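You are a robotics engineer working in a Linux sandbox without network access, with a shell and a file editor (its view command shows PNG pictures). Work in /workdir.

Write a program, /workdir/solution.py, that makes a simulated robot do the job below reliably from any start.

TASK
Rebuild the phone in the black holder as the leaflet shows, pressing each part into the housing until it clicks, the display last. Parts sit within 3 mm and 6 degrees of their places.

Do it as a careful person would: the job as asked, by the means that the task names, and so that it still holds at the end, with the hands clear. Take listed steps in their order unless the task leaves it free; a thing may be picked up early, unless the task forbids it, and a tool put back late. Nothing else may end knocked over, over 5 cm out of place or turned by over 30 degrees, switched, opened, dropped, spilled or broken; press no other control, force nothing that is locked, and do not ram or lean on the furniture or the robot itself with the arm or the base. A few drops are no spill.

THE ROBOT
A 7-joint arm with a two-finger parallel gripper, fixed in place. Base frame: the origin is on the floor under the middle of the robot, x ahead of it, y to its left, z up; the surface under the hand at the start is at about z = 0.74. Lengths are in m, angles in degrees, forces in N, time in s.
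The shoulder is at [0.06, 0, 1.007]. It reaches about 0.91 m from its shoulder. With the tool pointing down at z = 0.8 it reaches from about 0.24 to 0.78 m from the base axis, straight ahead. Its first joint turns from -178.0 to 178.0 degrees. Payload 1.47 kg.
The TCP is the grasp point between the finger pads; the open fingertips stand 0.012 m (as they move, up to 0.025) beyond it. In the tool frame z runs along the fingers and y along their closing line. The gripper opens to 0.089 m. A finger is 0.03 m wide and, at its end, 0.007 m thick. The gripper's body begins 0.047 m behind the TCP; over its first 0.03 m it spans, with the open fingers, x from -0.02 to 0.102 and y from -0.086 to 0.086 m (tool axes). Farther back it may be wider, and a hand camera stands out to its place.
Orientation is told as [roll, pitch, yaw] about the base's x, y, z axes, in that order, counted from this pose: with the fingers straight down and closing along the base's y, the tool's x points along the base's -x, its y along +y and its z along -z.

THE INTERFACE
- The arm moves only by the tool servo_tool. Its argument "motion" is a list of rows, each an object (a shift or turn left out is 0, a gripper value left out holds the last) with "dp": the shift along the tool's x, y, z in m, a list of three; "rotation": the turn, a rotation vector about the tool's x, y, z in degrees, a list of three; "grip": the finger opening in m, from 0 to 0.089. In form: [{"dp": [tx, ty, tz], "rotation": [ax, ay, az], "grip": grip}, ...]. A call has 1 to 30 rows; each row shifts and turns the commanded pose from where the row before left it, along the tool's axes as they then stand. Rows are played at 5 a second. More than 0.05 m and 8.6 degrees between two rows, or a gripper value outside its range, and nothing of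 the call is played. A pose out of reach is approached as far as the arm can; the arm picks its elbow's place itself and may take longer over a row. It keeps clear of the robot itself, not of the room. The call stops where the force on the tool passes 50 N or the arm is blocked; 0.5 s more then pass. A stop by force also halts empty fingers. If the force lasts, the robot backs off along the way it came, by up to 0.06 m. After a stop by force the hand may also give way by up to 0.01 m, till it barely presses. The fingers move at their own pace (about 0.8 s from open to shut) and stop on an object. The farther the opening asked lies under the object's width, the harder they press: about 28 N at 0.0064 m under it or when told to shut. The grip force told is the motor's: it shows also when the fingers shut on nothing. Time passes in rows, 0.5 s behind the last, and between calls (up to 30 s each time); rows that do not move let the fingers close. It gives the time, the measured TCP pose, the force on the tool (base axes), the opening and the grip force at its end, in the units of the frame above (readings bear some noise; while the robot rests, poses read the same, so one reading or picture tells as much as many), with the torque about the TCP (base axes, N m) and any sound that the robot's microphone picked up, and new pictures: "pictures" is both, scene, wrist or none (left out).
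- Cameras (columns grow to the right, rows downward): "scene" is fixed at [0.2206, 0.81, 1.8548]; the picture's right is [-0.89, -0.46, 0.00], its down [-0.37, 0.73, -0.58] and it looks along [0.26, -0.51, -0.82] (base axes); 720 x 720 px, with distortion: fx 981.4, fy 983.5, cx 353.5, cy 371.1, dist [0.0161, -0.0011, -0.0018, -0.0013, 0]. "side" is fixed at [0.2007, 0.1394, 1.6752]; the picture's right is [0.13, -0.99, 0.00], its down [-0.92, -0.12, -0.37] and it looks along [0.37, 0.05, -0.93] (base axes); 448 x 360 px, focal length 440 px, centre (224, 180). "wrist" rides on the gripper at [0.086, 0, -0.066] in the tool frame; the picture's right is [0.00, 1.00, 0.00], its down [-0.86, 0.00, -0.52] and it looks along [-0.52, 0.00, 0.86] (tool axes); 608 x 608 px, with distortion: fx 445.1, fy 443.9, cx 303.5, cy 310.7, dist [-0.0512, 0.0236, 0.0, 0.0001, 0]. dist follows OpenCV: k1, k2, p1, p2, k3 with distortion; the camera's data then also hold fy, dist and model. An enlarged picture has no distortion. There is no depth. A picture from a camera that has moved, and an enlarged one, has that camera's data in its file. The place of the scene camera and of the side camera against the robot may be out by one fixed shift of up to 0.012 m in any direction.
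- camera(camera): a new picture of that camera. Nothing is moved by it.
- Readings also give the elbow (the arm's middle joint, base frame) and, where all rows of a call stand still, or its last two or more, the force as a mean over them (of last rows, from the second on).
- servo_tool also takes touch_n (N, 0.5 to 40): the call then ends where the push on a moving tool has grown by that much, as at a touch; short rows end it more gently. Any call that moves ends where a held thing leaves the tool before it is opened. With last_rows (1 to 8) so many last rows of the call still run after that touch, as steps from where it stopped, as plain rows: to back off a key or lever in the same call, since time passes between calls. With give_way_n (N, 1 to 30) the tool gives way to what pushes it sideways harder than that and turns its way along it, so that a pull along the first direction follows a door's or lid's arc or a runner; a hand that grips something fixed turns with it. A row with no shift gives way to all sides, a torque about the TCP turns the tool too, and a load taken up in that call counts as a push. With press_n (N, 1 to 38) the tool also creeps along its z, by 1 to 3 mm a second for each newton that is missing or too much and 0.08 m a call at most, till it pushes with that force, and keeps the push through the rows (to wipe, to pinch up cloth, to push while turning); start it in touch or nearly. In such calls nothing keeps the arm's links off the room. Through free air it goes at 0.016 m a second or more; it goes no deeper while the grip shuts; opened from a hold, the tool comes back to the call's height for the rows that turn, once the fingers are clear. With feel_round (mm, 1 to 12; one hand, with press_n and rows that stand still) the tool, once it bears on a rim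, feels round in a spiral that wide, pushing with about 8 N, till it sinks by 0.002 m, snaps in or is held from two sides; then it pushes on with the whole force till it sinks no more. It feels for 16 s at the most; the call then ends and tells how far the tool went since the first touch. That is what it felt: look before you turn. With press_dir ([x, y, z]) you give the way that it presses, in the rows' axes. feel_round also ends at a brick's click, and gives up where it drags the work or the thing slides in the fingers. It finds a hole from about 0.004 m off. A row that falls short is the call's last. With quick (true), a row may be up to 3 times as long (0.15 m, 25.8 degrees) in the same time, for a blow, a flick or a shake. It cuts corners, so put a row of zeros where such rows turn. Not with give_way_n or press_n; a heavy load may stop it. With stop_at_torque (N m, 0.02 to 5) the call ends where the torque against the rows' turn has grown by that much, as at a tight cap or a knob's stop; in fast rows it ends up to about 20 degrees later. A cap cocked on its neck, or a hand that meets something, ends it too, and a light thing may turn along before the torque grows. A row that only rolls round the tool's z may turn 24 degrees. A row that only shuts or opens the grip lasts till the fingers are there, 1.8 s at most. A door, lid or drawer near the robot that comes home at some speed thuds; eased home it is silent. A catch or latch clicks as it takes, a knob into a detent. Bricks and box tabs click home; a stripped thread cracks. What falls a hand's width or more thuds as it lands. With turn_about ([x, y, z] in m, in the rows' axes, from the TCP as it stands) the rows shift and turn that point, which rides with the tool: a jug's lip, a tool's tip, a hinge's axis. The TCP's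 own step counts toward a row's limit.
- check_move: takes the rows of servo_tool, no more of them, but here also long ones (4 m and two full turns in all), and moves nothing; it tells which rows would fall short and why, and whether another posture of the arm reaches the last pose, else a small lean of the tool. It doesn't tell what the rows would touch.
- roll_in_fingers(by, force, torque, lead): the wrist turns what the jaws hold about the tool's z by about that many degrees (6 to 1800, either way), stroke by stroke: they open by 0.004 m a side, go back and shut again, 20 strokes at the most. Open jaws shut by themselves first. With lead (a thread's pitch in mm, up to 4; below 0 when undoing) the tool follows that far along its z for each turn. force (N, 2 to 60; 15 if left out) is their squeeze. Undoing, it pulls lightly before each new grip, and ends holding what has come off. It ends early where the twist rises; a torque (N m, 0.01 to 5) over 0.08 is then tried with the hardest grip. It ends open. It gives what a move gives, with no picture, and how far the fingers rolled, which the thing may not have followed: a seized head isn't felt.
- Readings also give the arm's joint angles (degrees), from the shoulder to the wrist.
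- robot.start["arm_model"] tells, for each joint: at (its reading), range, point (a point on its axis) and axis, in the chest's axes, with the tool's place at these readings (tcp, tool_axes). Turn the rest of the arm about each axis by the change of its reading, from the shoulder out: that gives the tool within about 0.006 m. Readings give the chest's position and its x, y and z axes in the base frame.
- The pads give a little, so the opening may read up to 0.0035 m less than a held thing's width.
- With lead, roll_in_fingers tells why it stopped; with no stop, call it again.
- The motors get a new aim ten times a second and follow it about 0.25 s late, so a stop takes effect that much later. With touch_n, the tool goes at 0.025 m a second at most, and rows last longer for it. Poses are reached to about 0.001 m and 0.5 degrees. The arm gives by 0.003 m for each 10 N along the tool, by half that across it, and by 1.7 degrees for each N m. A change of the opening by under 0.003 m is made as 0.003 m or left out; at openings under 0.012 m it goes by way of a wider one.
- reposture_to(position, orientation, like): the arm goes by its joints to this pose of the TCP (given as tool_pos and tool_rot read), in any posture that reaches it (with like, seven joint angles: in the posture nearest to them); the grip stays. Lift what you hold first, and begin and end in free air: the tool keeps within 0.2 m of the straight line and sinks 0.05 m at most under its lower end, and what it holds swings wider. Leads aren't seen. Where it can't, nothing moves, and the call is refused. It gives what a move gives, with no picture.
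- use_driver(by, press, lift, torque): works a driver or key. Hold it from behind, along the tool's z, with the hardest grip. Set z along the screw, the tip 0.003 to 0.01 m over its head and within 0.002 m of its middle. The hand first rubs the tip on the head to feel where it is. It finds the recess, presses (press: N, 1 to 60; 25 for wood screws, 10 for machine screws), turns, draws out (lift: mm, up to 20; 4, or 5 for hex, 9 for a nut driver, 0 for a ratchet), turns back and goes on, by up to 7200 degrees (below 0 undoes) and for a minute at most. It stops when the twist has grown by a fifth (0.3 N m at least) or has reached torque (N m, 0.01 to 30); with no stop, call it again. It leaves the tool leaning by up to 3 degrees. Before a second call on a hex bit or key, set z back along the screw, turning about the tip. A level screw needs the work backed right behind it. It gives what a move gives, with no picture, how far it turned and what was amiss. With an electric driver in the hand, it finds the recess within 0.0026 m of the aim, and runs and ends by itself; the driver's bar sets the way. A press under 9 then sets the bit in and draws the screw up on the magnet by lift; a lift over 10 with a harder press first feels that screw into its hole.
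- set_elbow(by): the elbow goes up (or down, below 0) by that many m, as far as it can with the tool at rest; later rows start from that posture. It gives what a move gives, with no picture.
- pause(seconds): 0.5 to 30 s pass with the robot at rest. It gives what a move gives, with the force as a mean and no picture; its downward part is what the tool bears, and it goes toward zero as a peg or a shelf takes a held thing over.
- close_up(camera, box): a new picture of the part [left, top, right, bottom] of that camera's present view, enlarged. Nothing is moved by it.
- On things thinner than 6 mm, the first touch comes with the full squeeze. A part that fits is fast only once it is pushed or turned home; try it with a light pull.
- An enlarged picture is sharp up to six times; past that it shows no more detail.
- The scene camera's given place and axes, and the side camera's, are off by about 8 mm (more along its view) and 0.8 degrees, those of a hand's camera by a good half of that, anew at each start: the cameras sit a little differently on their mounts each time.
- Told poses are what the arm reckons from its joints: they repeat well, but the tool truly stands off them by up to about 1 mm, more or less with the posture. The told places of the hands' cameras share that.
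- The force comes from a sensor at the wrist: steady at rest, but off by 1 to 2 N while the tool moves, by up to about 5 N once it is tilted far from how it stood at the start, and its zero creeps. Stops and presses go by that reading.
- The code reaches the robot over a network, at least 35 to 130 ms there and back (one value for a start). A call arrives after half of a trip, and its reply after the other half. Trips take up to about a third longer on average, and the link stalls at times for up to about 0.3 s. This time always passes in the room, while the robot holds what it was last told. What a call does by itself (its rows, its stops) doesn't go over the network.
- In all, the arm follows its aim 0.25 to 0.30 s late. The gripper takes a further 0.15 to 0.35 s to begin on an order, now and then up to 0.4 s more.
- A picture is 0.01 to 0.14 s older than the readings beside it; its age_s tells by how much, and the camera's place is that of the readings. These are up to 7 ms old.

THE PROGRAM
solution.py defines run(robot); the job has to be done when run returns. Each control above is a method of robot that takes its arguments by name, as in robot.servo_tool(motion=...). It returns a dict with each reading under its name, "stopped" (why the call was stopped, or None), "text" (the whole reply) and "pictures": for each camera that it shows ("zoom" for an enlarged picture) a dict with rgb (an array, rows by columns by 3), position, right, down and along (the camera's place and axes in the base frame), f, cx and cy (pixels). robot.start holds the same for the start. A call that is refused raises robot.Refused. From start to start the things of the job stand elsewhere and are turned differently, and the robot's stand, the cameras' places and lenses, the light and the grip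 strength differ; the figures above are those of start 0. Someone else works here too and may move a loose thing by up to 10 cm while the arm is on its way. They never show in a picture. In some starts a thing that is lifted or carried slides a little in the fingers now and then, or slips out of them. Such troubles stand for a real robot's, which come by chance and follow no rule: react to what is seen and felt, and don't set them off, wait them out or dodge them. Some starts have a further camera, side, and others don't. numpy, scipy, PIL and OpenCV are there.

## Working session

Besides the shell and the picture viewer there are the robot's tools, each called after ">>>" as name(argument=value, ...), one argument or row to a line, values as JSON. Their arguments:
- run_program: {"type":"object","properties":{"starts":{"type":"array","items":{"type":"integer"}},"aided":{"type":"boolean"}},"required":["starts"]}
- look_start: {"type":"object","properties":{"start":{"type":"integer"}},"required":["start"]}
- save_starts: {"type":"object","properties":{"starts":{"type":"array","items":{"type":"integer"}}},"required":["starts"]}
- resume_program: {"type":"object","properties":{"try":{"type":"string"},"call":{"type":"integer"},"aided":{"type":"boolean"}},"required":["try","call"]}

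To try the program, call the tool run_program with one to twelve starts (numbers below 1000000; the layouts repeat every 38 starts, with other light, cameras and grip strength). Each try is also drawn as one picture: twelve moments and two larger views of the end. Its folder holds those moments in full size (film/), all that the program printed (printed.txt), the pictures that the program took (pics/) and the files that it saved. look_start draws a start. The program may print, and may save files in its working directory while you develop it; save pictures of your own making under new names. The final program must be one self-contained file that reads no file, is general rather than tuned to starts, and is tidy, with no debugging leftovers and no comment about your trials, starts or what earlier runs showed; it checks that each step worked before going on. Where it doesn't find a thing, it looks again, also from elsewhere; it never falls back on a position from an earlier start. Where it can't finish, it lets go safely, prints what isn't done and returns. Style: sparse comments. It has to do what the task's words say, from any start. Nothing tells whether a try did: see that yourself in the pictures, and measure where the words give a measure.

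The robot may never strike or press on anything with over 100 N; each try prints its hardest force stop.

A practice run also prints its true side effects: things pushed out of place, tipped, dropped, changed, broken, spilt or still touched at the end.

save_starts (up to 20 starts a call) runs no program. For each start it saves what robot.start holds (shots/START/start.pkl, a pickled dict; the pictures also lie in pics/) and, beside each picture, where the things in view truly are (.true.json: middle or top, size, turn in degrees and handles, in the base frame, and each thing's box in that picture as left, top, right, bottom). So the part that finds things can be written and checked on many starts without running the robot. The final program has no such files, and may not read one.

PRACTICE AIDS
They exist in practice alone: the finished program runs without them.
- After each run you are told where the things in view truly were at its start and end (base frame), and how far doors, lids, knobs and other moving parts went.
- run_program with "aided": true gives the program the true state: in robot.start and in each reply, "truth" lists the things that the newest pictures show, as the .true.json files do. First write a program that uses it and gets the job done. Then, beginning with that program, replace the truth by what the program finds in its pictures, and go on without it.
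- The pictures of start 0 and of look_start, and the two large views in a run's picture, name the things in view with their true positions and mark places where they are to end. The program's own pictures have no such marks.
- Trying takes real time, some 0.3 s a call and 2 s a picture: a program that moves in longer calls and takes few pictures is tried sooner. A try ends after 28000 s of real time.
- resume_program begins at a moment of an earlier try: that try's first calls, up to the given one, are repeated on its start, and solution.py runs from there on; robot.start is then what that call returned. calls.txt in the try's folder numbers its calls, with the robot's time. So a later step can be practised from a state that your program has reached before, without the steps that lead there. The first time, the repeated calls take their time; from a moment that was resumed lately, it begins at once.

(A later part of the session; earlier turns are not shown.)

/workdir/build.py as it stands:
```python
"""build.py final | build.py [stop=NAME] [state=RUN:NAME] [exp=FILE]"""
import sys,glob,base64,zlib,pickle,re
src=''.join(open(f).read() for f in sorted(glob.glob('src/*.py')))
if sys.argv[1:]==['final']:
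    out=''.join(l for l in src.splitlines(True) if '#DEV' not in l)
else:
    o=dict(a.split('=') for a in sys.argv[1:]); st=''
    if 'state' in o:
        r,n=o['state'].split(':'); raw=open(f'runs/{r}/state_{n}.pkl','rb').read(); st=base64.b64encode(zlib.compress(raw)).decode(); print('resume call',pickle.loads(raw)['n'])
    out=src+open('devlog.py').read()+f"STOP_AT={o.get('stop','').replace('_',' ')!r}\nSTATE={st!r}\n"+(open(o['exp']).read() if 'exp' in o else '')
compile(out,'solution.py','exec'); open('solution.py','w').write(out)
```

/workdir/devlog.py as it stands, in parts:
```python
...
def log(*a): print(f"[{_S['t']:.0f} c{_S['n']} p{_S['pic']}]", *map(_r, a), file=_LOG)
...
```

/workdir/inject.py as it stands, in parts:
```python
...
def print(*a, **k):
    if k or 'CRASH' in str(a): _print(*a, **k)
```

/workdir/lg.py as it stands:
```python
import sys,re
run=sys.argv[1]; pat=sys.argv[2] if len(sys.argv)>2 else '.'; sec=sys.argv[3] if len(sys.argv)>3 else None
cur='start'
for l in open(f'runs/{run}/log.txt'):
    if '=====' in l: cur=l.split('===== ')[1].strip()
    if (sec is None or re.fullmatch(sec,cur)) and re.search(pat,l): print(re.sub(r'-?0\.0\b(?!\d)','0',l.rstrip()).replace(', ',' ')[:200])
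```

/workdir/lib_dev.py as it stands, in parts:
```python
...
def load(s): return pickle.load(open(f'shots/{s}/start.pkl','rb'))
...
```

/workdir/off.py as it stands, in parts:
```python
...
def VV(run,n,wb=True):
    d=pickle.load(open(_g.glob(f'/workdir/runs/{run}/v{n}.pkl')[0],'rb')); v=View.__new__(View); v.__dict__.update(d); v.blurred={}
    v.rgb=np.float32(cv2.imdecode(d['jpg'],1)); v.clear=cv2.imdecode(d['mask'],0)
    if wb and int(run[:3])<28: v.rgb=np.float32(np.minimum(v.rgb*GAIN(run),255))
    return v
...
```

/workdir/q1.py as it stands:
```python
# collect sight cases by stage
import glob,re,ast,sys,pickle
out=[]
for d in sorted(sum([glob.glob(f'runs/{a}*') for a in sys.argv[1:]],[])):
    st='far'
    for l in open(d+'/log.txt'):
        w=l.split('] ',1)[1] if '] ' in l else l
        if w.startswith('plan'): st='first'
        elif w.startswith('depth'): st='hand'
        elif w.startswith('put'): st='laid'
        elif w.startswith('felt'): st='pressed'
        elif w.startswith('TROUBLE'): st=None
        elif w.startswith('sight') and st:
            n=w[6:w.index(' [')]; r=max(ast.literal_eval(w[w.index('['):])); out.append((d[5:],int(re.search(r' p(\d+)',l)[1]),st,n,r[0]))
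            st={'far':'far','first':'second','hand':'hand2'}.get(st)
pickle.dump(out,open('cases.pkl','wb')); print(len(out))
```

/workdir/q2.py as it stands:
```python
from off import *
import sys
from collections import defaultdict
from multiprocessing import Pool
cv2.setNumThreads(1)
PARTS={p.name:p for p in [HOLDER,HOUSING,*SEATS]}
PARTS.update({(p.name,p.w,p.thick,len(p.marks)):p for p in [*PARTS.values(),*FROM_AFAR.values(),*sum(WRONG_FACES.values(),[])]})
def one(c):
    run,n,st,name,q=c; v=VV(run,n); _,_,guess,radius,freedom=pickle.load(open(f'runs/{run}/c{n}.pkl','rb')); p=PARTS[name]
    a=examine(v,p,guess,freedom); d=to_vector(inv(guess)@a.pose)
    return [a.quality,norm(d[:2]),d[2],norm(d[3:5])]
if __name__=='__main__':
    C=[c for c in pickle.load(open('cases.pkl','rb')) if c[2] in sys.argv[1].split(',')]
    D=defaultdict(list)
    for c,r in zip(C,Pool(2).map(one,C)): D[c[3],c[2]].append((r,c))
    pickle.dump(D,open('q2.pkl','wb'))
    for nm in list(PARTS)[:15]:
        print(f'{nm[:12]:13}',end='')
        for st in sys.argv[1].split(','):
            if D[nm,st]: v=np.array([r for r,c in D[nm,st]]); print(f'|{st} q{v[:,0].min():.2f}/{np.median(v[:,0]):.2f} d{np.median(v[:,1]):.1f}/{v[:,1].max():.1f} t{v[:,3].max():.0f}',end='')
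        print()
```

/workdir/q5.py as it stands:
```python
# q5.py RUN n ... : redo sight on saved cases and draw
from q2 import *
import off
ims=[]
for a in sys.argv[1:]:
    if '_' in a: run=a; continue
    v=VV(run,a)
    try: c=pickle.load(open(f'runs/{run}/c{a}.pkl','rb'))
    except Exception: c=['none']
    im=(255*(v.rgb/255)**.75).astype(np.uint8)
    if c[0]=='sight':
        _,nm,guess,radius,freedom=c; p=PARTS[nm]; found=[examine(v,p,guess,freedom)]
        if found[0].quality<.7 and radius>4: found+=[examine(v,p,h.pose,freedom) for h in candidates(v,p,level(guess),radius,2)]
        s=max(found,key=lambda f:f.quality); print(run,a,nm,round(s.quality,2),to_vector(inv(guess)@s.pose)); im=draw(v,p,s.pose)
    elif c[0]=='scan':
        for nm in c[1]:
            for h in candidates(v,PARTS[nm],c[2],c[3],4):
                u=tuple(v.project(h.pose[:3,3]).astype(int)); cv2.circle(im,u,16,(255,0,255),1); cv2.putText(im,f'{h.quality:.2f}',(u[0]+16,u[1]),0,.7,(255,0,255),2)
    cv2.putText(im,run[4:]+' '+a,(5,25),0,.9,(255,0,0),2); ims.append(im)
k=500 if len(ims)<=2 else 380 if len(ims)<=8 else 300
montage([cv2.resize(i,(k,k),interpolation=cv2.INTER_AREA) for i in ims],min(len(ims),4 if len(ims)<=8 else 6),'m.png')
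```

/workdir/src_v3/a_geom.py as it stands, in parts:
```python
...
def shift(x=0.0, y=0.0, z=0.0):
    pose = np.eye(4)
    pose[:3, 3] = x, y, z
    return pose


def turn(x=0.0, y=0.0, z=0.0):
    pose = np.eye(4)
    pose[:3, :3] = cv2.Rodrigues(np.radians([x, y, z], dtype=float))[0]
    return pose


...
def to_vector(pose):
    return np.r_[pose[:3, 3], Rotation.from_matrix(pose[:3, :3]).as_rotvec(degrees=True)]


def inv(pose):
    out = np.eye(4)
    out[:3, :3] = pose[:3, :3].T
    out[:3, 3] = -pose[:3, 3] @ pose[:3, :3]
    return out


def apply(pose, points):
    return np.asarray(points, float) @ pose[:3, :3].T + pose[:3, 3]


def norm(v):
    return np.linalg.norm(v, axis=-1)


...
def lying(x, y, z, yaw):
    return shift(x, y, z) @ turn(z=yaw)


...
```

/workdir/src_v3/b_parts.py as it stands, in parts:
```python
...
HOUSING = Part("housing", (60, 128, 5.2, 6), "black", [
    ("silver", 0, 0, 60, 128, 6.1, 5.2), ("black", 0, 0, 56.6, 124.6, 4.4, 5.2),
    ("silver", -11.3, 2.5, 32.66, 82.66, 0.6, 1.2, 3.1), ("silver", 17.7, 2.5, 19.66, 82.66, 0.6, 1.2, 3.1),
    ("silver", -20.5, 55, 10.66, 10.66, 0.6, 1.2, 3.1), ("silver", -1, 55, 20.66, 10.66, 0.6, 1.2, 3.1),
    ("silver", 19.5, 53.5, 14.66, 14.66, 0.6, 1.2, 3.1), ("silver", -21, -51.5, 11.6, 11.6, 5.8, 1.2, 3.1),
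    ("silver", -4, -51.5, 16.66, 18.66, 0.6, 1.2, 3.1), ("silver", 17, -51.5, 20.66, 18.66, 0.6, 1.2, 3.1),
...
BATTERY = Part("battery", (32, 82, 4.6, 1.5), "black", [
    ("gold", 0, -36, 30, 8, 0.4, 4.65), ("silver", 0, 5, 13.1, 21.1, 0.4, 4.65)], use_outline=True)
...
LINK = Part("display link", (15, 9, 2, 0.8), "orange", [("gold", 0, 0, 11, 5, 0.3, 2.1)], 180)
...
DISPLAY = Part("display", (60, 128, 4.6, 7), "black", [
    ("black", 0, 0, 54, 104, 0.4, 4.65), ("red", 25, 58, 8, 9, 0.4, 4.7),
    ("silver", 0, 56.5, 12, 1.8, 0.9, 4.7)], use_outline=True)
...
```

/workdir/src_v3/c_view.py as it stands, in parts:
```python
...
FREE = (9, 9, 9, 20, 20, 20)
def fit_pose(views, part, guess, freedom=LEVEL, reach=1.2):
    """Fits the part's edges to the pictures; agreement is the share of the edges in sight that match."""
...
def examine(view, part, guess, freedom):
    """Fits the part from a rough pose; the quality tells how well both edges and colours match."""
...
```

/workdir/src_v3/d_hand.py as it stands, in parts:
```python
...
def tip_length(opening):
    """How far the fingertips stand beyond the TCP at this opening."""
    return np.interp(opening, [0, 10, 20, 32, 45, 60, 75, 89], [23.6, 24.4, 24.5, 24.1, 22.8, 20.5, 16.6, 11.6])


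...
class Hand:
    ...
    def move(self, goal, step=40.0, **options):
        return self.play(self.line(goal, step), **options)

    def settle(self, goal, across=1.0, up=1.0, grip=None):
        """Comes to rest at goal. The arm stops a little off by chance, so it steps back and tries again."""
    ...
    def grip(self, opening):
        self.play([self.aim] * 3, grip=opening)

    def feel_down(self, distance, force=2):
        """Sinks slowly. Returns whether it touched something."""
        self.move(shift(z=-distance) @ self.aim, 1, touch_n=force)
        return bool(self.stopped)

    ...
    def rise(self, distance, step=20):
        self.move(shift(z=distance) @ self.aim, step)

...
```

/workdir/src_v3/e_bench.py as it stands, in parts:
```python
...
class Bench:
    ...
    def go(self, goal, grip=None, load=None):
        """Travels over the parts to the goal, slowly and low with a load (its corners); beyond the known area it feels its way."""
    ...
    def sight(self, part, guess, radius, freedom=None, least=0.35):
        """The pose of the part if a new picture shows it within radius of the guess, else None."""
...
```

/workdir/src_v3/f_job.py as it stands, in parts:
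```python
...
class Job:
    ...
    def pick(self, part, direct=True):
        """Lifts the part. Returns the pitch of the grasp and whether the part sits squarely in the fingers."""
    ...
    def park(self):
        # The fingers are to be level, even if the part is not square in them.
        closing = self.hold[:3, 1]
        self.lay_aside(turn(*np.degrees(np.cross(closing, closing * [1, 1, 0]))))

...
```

```bash
cd /workdir && sed -i "s/if w.startswith('plan'): st='first'/if w.startswith('plan'): st='second' if st=='second' else 'first'/" q1.py && python q1.py 032 && cat > t3.py <<'E'
from q2 import *
def one(c):
    run,n,st,name,q=c; v=VV(run,n); _,_,guess,radius,freedom=pickle.load(open(f'runs/{run}/c{n}.pkl','rb')); p=PARTS[name]
    a=examine(v,p,guess,freedom).pose
    f=fit_pose([v],p,a,FREE); f=fit_pose([v],p,f.pose,FREE); d=to_vector(inv(guess)@f.pose); l=to_vector(inv(guess)@a)
    e=apply(inv(guess),v.pose[:3,3]); e=e[:2]/norm(e[:2]); s=np.array([-e[1],e[0]])
    return dict(z=d[2],x=d[:2]@e,y=d[:2]@s,lx=l[:2]@e,ly=l[:2]@s,roll=d[3:5]@e,pitch=d[3:5]@s,yaw=l[5],ag=f.agreement)
if __name__=='__main__':
    C=[c for c in pickle.load(open('cases.pkl','rb')) if c[2] in ('second','hand','laid') and c[3] in PARTS and not PARTS[c[3]].big]
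    D=defaultdict(dict)
    for c,r in zip(C,Pool(2).map(one,C)): D[c[3],c[0]].setdefault(c[2],r)
    pickle.dump(D,open('t3.pkl','wb'))
    for nm in sorted({k[0] for k in D}):
        R=[v for k,v in D.items() if k[0]==nm and len(v)==3]; g=lambda s,k:np.array([r[s][k] for r in R])
        print(nm); np.set_printoptions(precision=1)
        for s,k in (('second','z'),('hand','z'),('hand','lx'),('laid','lx'),('hand','roll'),('laid','ly'),('laid','yaw')): print(f'  {s:6} {k:5}',' '.join(f'{x:5.1f}' for x in g(s,k)))
E
python t3.py
```

```text
1090
charging module
  second z       0.7  -1.7   0.8   0.4  -1.1  -1.8  -1.2   0.2  -1.8   0.6   0.9   0.1
  hand   z       0.5   0.6   0.3   0.3   0.5  -0.4   0.3   0.9  -0.1   0.2   0.3  -0.3
  hand   lx     -1.0  -1.4  -1.1  -0.7  -0.6  -0.1  -0.3  -1.3  -1.3  -1.0  -0.6  -1.1
  laid   lx      0.3  -0.2   0.2   0.4  -0.1  -0.1  -0.2  -0.4   0.0   0.2   0.1  -0.1
  hand   roll   -0.7  -1.5   0.7  -1.7   1.3  -0.7  -0.7  10.3   1.4  -0.8  -1.4  -0.8
  laid   ly     -0.3   0.3   0.2  -0.2  -0.1   0.6   0.1   0.1  -0.3  -0.2  -0.0   0.1
  laid   yaw     0.4   1.1  -0.4  -0.7  -1.3  -1.6   0.2   0.3   0.5  -1.8   0.3  -0.5
display link
  second z      -0.5  -0.5   0.5  -0.2  -0.2   0.3  -0.2  -0.3  -0.4   0.9   0.5  -0.1
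  hand   z      -0.4   0.5  -0.0   0.3   0.5   0.6   0.3   1.0  -0.1   0.2   1.5   0.2
  hand   lx     -0.5  -1.1  -0.8  -0.8  -0.7  -0.6  -0.6  -0.8  -1.1  -0.3  -0.6  -0.9
  laid   lx     -0.1  -0.4  -0.3  -0.3  -1.0  -0.5  -0.8  -0.6  -1.0  -0.3  -0.5  -0.5
  hand   roll   -9.6  -2.5   7.9   4.0  -4.5  -2.5   9.1  -3.7  -2.0   0.7  -4.0  14.5
  laid   ly      0.2   0.6   0.3   0.5  -0.2   0.1   0.3   0.0   0.8  -0.1   0.4  -0.1
  laid   yaw    -0.6   4.6   0.3   1.8  -0.4  -0.5   4.4   0.5   5.0   2.2   0.1   0.0
earpiece
  second z      -0.2  -0.4  -0.1  -0.5  -1.1  -0.3  -0.3  -3.3  -0.3  -0.7  -1.2  -1.5
  hand   z       0.4  -0.0   0.7   0.5   0.5   0.5   0.6   0.2   0.0  -0.0  -0.4   0.5
  hand   lx     -0.5  -0.3  -0.3  -0.1  -0.3  -0.7  -0.8  -1.2   0.0  -0.1   0.3  -0.4
  laid   lx      0.4  -0.3   0.1  -0.0  -0.3   0.1   0.2  -0.9   0.3   0.1  -0.0   0.2
  hand   roll    1.3   1.5   0.6   0.4   0.7   1.2   0.5  10.2   0.9  -3.5   0.2   1.2
  laid   ly     -0.3   0.0  -0.2   0.3  -0.0  -0.4  -0.2   1.7  -0.1   0.0  -0.2   0.1
  laid   yaw     1.6  -0.4  -0.2   0.2  -0.4  -1.0  -0.4  -2.8   1.6  -2.2   1.6   1.0
link cover
  second z       0.3  -0.2   0.1  -0.3   0.6   0.1  -1.1  -0.0   0.3   0.4   0.4  -0.1
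  hand   z       1.0   1.2   1.2   0.7   1.4   1.2   1.4   1.5   1.1   1.1   0.9   0.6
  hand   lx     -0.8  -1.5  -1.5  -0.8  -0.9  -1.4  -1.8  -1.6  -1.2  -0.8  -0.5  -0.5
  laid   lx     -0.6  -0.5  -0.8  -1.1  -0.8  -0.4  -0.3  -1.0  -0.3  -0.8  -0.6  -0.8
  hand   roll    0.6   7.6  -4.1   0.8   1.1   2.4   0.6   1.1   3.9  -1.1  -0.2   0.4
  laid   ly     -0.0   0.3   0.2  -0.9  -0.1   0.3  -0.1  -0.0   0.3  -0.4  -0.1   0.2
  laid   yaw     0.9   1.2   2.4   1.1   0.3   1.3   0.4  -1.3  -0.9  -3.6  -1.1  -0.9
loudspeaker
  second z       0.1   0.1   0.5   0.1   0.8   0.4   0.5   0.9  -0.0   0.2   1.2   0.5
  hand   z      -0.3   0.4  -0.1  -0.0  -0.1   0.3   0.3  -0.4  -0.3   0.4   0.1  -0.5
  hand   lx      0.1  -0.4  -0.4  -0.5  -0.0  -0.3  -0.3  -0.4   0.1  -0.1  -0.2  -0.1
  laid   lx     -0.4  -0.0   0.4   1.1  -0.2  -0.3   0.3   0.4  -0.5  -0.3  -0.1  -0.1
  hand   roll    0.4   0.1  -0.4  -0.2   0.6   0.1   0.6   0.2   0.5   1.3  -0.4  -0.0
  laid   ly     -0.2   0.0   0.2  -0.7   0.0  -0.2  -0.1  -0.3  -0.2   0.1  -0.4  -0.4
  laid   yaw    -1.1  -0.8   0.2   0.0   1.6   0.0   0.2  -0.3  -0.7  -1.0   0.3  -0.1
main camera
  second z       0.9   0.5   0.5   0.6   0.7   0.1   0.3   0.5  -0.2   0.9   0.9   0.7
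  hand   z       1.8   1.1   1.2   1.2   0.9   0.5   0.4   1.2  -0.2   1.9   1.8   1.8
  hand   lx     -0.6  -0.3   0.1  -0.3  -0.2  -0.1  -0.0  -0.8   0.2  -0.9  -1.0  -0.7
  laid   lx     -0.2  -0.2  -0.7  -0.3   0.0   0.3   0.4   0.0   0.5  -0.4  -0.4   0.4
  hand   roll    0.8   1.4   2.4  -0.5  -0.6  -0.3  -0.1   0.6  -0.2   0.2  -0.6   1.9
  laid   ly     -0.3   0.1   0.1   0.2  -0.3  -0.2  -0.1  -0.0  -0.2   0.2  -0.4  -1.2
  laid   yaw     0.9  -0.9   1.4   0.8   0.9   0.6  -0.1   0.2   0.2   2.7   0.3   0.1
motor bracket
  second z       0.7   0.4   0.9   1.2   0.6   0.7   0.7   0.9   0.4   0.7   1.2   0.4
  hand   z       1.7   1.9   2.2   1.7   1.9   2.6   2.0   1.1   1.2   1.2   1.7   1.3
  hand   lx      0.2  -0.5   0.2   0.3  -0.6  -0.8  -0.5   0.4  -0.0  -0.1   0.5   0.2
  laid   lx      0.4  -0.2   2.1  -0.1  -0.4   0.1  -0.6   0.5  -0.4  -0.4  -0.2  -0.9
  hand   roll    8.2  -0.6   5.3   3.3  -0.1   8.4   8.5  -1.5  -1.8  10.2   5.1   0.3
  laid   ly     -0.7  -1.0  -0.8  -1.1   0.8   1.4  -0.8  -1.2  -0.8  -0.5  -0.8  -1.1
  laid   yaw     0.7  -0.3  -0.6   0.1  -0.7  -0.4   0.5   0.5  -0.4   0.4   0.4   0.0
selfie camera
  second z      -0.3   0.3  -0.0   0.8   0.7  -0.0   0.4  -0.1  -0.1   0.1   0.7  -0.1
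  hand   z       0.6   0.4   0.2   0.3   0.4   0.3   0.7   0.1   0.2   0.3   0.5  -0.0
  hand   lx     -0.7  -0.8   0.1  -0.6  -0.3  -0.4  -1.6  -0.6  -0.4  -0.9  -0.0  -0.2
  laid   lx     -0.7  -0.9  -0.2   0.4  -0.3  -1.3   0.9  -0.7   1.3  -0.6  -0.2  -1.2
  hand   roll   -2.1   0.9  -0.5  -0.5  -0.3  -0.5  -1.2  -1.8   0.4  -0.3  -1.3   0.2
  laid   ly      0.0  -1.2  -0.3  -0.5   0.4  -0.2  -0.1   0.3   0.8   0.4   0.2  -0.5
  laid   yaw     1.9   0.1   0.3   0.2  -0.0  -0.3   0.1  -2.3   0.1   0.0   0.4  -0.7
shield can
  second z      -0.2  -0.2   0.6   0.6   0.5  -0.0   0.1  -0.4   0.1   0.1  -0.4   0.4
  hand   z       0.9   0.8   1.7   1.6   1.6   1.6   0.7   1.0   0.9   1.6   0.9   1.4
  hand   lx     -2.0  -1.7  -0.9   0.5  -1.4  -2.4   0.2  -1.7  -0.7  -1.9  -1.3  -0.7
  laid   lx     -0.4  -1.2  -0.8  -0.3  -0.5  -0.1  -0.1  -0.0  -0.6   1.9  -0.5   0.2
  hand   roll    0.3  -1.0   2.6  -2.1   4.2  -1.5  -3.0   4.2   0.5   0.1  -2.4  -2.1
  laid   ly      0.2   0.4  -0.4   0.1   0.6  -0.0   0.4   0.4   0.1   0.0   0.7  -0.7
  laid   yaw     0.4   1.1  -0.5   0.5   0.3   1.1   0.1  -0.2  -0.7   0.9  -0.0   0.3
vibration motor
  second z      -0.4  -0.3  -0.4   0.1  -0.0  -0.8  -0.0  -0.2  -0.6  -0.4  -0.4  -0.3
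  hand   z       0.3  -0.1   0.1   0.7   1.9   0.2   0.1   0.3   0.1  -0.0   2.7   0.4
  hand   lx     -0.9  -0.0  -0.4   0.0  -1.1  -0.7   0.2  -0.1  -0.4  -0.3  -0.7  -0.8
  laid   lx     -0.1   0.1   0.1  -0.5  -0.5   0.5   0.3   0.3  -0.4  -0.3  -0.3  -0.7
  hand   roll   -0.4   1.9   4.7   1.9 -15.5   3.1   2.5   2.8  -2.5  -0.4  -6.9   2.6
  laid   ly     -0.4   0.1  -0.3  -0.7   0.4  -0.4  -0.6  -0.9  -0.1  -0.2  -0.1  -0.5
  laid   yaw     0.0   0.0   0.0   0.0  -0.0   0.0   0.0   0.0   0.0   0.0   0.0   0.0
```

```bash
cd /workdir && for s in 1 11 14 2 29 3 30 35 4 5 7 8; do echo $s $(python lg.py 032_start$s "plan|put|felt" "display link" | sed -n '2,4p' | cut -d']' -f2-3 | cut -c1-60); done; python q5.py 032_start11 98 99 032_start4 210 211
```

```text
1 plan display link [6.66 [180 0 6 1 10] put [0.49 0.39 3.39 0 -0.2 -0.16] felt 0.96
11 plan display link [6.66 [180 0 6 1 10] put [-0.22 0.57 4.22 -0.1 0.1 -0.15] felt 0.99
14 plan display link [6.64 [180 0 6 1 10] put [-0.8 0.36 3.9 0.2 0.1 0] felt 0.81
2 plan display link [6.63 [180 0 6 1 10] put [-0.27 0.27 3.51 0 0.2 -0.11] felt 0.68
29 plan display link [6.73 [180 0 6 1 10] put [0.7 -0.2 3.54 -0.1 0.2 -0.24] felt 1.15
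3 plan display link [6.57 [180 0 6 1 10] put [-0.12 0.5 3.44 0 -0.2 0.2] felt 1.23
30 plan display link [6.63 [180 0 6 1 10] put [-0.32 0.5 3.87 0.2 0.2 -0.22] felt 1.2
35 plan display link [6.65 [180 0 6 1 10] put [-0.06 -0.04 4.14 0 -0.2 -0.4] felt 1.91
4 plan display link [6.67 [180 0 6 1 10] put [-0.43 -0.07 3.87 0.1 -0.1 -0.01] felt 1.27
5 plan display link [6.67 [180 0 6 1 10] put [-0.37 -0.42 4.22 0 0.2 -0.18] felt 0.9
7 plan display link [6.63 [180 0 6 1 10] put [-0.31 0.21 4.03 0.4 0.1 0.23] felt 0.3
8 plan display link [6.61 [180 0 6 1 10] put [0.42 -0.24 4.11 0 0.2 0.25] felt 0.77
032_start11 98 ('display link', 15, 2, 1) 0.57 [-0.02 -0.09  0.   -0.   -0.   -0.01]
032_start11 99 ('display link', 15, 2, 1) 0.54 [-0.02  0.11  0.    0.   -0.   -0.05]
032_start4 210 ('display link', 15, 2, 1) 0.64 [-0.03 -0.31  0.    0.   -0.   -0.22]
032_start4 211 ('display link', 15, 2, 1) 1.0 [ 0.95 -0.83  0.    0.   -0.    4.99]
```

View /workdir/m.png

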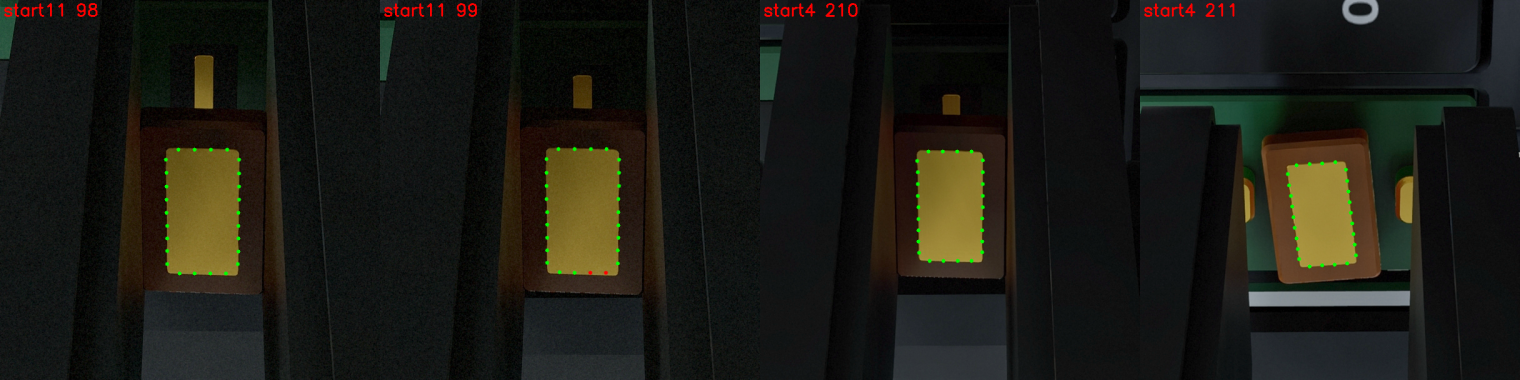

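```bash
cd /workdir && cat > x1.py <<'E'

def experiment(job):
    h, b = job.hand, job.bench
    for part, F in ((DISPLAY, 3), (LINK, 3), (HOUSING, 3), (BATTERY, 2)):
        job.pick(part); job.park()
        for way, force in (((20, 0, 0), F), ((0, -25, 0), 2 * F)):
            p0 = b.places[part]
            tool = min((p0 @ lying(0, 0, part.thick + tip_length(0), yaw) @ turn(x=180) for yaw in (90, -90)), key=strain)
            b.go(shift(z=25) @ tool, grip=50)
            p0 = b.places[part] = b.sight(part, p0, 15)
            h.settle(shift(z=6) @ tool, grip=0); h.grip(0)
            t = h.feel_down(12); a = h.pose.copy()
            ok = h.move(shift(*p0[:3, :3] @ way) @ h.aim, 3, press_n=force); d = to_vector(inv(p0) @ h.pose)[:3] - to_vector(inv(p0) @ a)[:3]; f = h.force
            h.rise(25); h.grip(50)
            p1 = b.places[part] = b.sight(part, p0 @ shift(*np.multiply(way, .7)), 20)
            log('DRAG', part, force, t, ok, h.stopped, d, f, to_vector(inv(p0) @ p1))
E
python build.py state=032_start8:housing exp=x1.py
```

```text
resume call 45
```

>>> resume_program(
  try="032_start8",
  call=45,
)

```text
start 8: the program ran to its end; ended at 315 s after 172 calls; force stops 0; side effects: none; picture: runs/033_start8/film.png
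truly, at the start (base frame, m): phone housing middle [0.636, 0.363, 0.755], turned -93.0 degrees; main board middle [0.654, 0.517, 0.754], turned -93.0 degrees; flat battery middle [0.77, 0.13, 0.742], turned 139.0 degrees; main camera middle [0.653, 0.034, 0.754], turned -86.0 degrees; earpiece middle [0.583, 0.036, 0.754], turned -96.0 degrees; selfie camera middle [0.651, -0.021, 0.754], turned -97.0 degrees; loudspeaker middle [0.5, 0.118, 0.754], turned -87.0 degrees; charging module middle [0.498, 0.048, 0.754], turned -98.0 degrees; vibration motor middle [0.581, -0.019, 0.754], turned -92.0 degrees; shield can middle [0.51, 0.364, 0.753], turned -91.0 degrees; display link middle [0.515, 0.419, 0.753], turned -100.0 degrees; link cover middle [0.52, 0.473, 0.752], turned -92.0 degrees; motor bracket middle [0.525, 0.533, 0.752], turned -99.0 degrees; display panel middle [0.625, 0.117, 0.752], turned -94.0 degrees
truly, at the end (base frame, m): phone housing middle [0.404, 0.307, 0.745], turned -71.0 degrees; main board middle [0.654, 0.517, 0.754], turned -93.0 degrees; flat battery middle [0.381, 0.131, 0.742], turned -89.0 degrees; main camera middle [0.653, 0.034, 0.754], turned -86.0 degrees; earpiece middle [0.583, 0.036, 0.754], turned -96.0 degrees; selfie camera middle [0.651, -0.021, 0.754], turned -97.0 degrees; loudspeaker middle [0.5, 0.118, 0.754], turned -87.0 degrees; charging module middle [0.498, 0.048, 0.754], turned -98.0 degrees; vibration motor middle [0.581, -0.019, 0.754], turned -92.0 degrees; shield can middle [0.51, 0.364, 0.753], turned -91.0 degrees; link cover middle [0.52, 0.473, 0.752], turned -92.0 degrees; motor bracket middle [0.525, 0.533, 0.752], turned -99.0 degrees; display panel middle [0.424, 0.231, 0.742], turned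 -89.0 degrees; small parts board middle [0.579, 0.056, 0.746], turned -92.0 degrees; large parts board middle [0.598, 0.442, 0.746], turned -95.0 degrees
```

```bash
cd /workdir && python lg.py 033_start8 "DRAG|CRASH|TROUB"
```

```text
[100 c75 p5] DRAG display 3 True True None [20.9 -0.45 -0.16] [-0.6 0.4 3.1] [10.08 0.99 -0.07 0.07 -0.39 0.04]
[114 c86 p7] DRAG display 6 True True None [-0.24 -23.6 0.33] [2.1 -0.1 6.2] [-1.67 -16.82 0.32 -0.07 0.39 0.07]
[165 c119 p12] DRAG display link 3 True True None [19.91 0.1 0] [-0.2 0.5 3.0] [15.51 1.26 -0.08 0 0 -0.33]
[179 c130 p14] DRAG display link 6 True True None [-1.37 -23.08 -0.5] [2.1 -0.2 6.5] [-1.47 -21.6 0.41 0 0 0.37]
[226 c162 p19] DRAG housing 3 True True None [20.67 0.28 -1.76] [-1.1 0.2 4.2] [25.85 3.97 -0.66 0.34 0.53 19.24]
[244 c174 p21] DRAG housing 6 True True None [-0.34 -22.56 0.11] [1.8 0 5.8] [0.63 -21.92 0.26 -0.55 0.12 -0.26]
[300 c206 p26] DRAG battery 2 True True None [20.2 -0.65 0.31] [-0.1 -0.5 1.2] [8.92 2.31 0.03 -0.05 0.11 0.57]
[315 c217 p28] DRAG battery 4 True True None [0 -24.8 0.1] [0.9 -0.5 3.5] [-0.17 -22.68 -0.26 0.02 0.08 -0.06]
```

```bash
cd /workdir && python q5.py 032_start1 105 106 117 118 133 142 157 032_start4 88 99 149 158 032_start29 105; python lg.py 032_start1 "found|TROUB|depth|touch" loudspeaker | cut -c1-120
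```

```text
032_start1 105 ('overturned loudspeaker', 18, 20, 0) 0.86 [-0.65  0.14 13.42  6.85  0.17 -0.02]
032_start1 106 ('overturned loudspeaker', 18, 20, 0) 0.4 [-0.35 -2.35 -8.12 -0.    0.   -0.03]
032_start1 117 ('overturned loudspeaker', 20, 18, 0) 0.81 [ 3.63 -0.82  8.03 -0.    0.   -0.04]
032_start1 118 ('overturned loudspeaker', 20, 18, 0) 0.75 [ 3.68  3.02  6.18 -0.    0.   -0.27]
032_start1 133 ('overturned loudspeaker', 18, 20, 0) 0.53 [ 0.56  0.   -0.92 -0.    0.   -2.61]
032_start1 142 ('overturned loudspeaker', 18, 20, 0) 0.89 [-0.08 -0.2   2.05 -0.    0.   -0.01]
032_start1 157 ('loudspeaker', 20, 4.6, 1) 0.02 [-0.08 -1.07 -0.21  0.34  0.04 -0.36]
032_start4 88 ('overturned selfie camera', 10, 10, 0) 1.0 [ 0.34  1.65 13.57 13.05 -4.28  0.6 ]
032_start4 99 ('overturned selfie camera', 10, 10, 0) 1.0 [ 0.31  1.65 13.94 16.45 -3.87  0.4 ]
032_start4 149 ('overturned selfie camera', 10, 10, 0) 0.8 [-0.07 -0.68  0.1  -0.    0.    5.86]
032_start4 158 ('selfie camera', 10, 4.6, 1) 0.23 [-0.4  -0.49  1.74 -0.76 -1.05 -0.18]
032_start29 105 ('overturned vibration motor', 11, 11, 0) 0.88 [ 7.42 -4.44 13.   -5.52 -9.21 -2.71]
[511 c396 p93] touch -0.99 7.94
[520 c403 p94] depth 3.77 1.87 [-0.38 0.44 -0.18]
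[528 c408 p95] TROUBLE the loudspeaker slipped out
[536 c422 p105] found overturned loudspeaker 20 [253.9 -530.51 763.97 5.26 5.52 90.26]
[546 c425 p106] TROUBLE the overturned loudspeaker is not where it was seen
[555 c440 p117] found overturned loudspeaker 18 [288.5 -625.34 759.24 0 0 -179.55]
[575 c450 p119] depth 4.06 3.27 [-0.58 0.77 -1.09]
[578 c452 p119] TROUBLE the overturned loudspeaker slipped out
[587 c471 p133] found overturned loudspeaker 20 [285.63 -608.66 758.36 -25.89 -9.67 -176.51]
[599 c474 p134] TROUBLE the overturned loudspeaker is not where it was seen
[608 c486 p142] found overturned loudspeaker 20 [254.93 -590.8 752.89 0 0 90.44]
[618 c489 p143] TROUBLE the overturned loudspeaker is not where it was seen
[626 c507 p157] found overturned loudspeaker 4.6 [202.25 -504.77 745.23 0 0 -150.13]
[642 c512 p158] touch -0.4 -0.22
[652 c520 p159] depth 4.63 3.82 [-0.47 -0.08 -0.65]
[685 c540 p162] found loudspeaker 4.6 [296.07 -367.12 746.66 0 0 -149.34]
[698 c546 p163] touch -0.88 0.44
[706 c553 p164] depth 4.87 2.4 [-0.23 0.47 -0.45]
```

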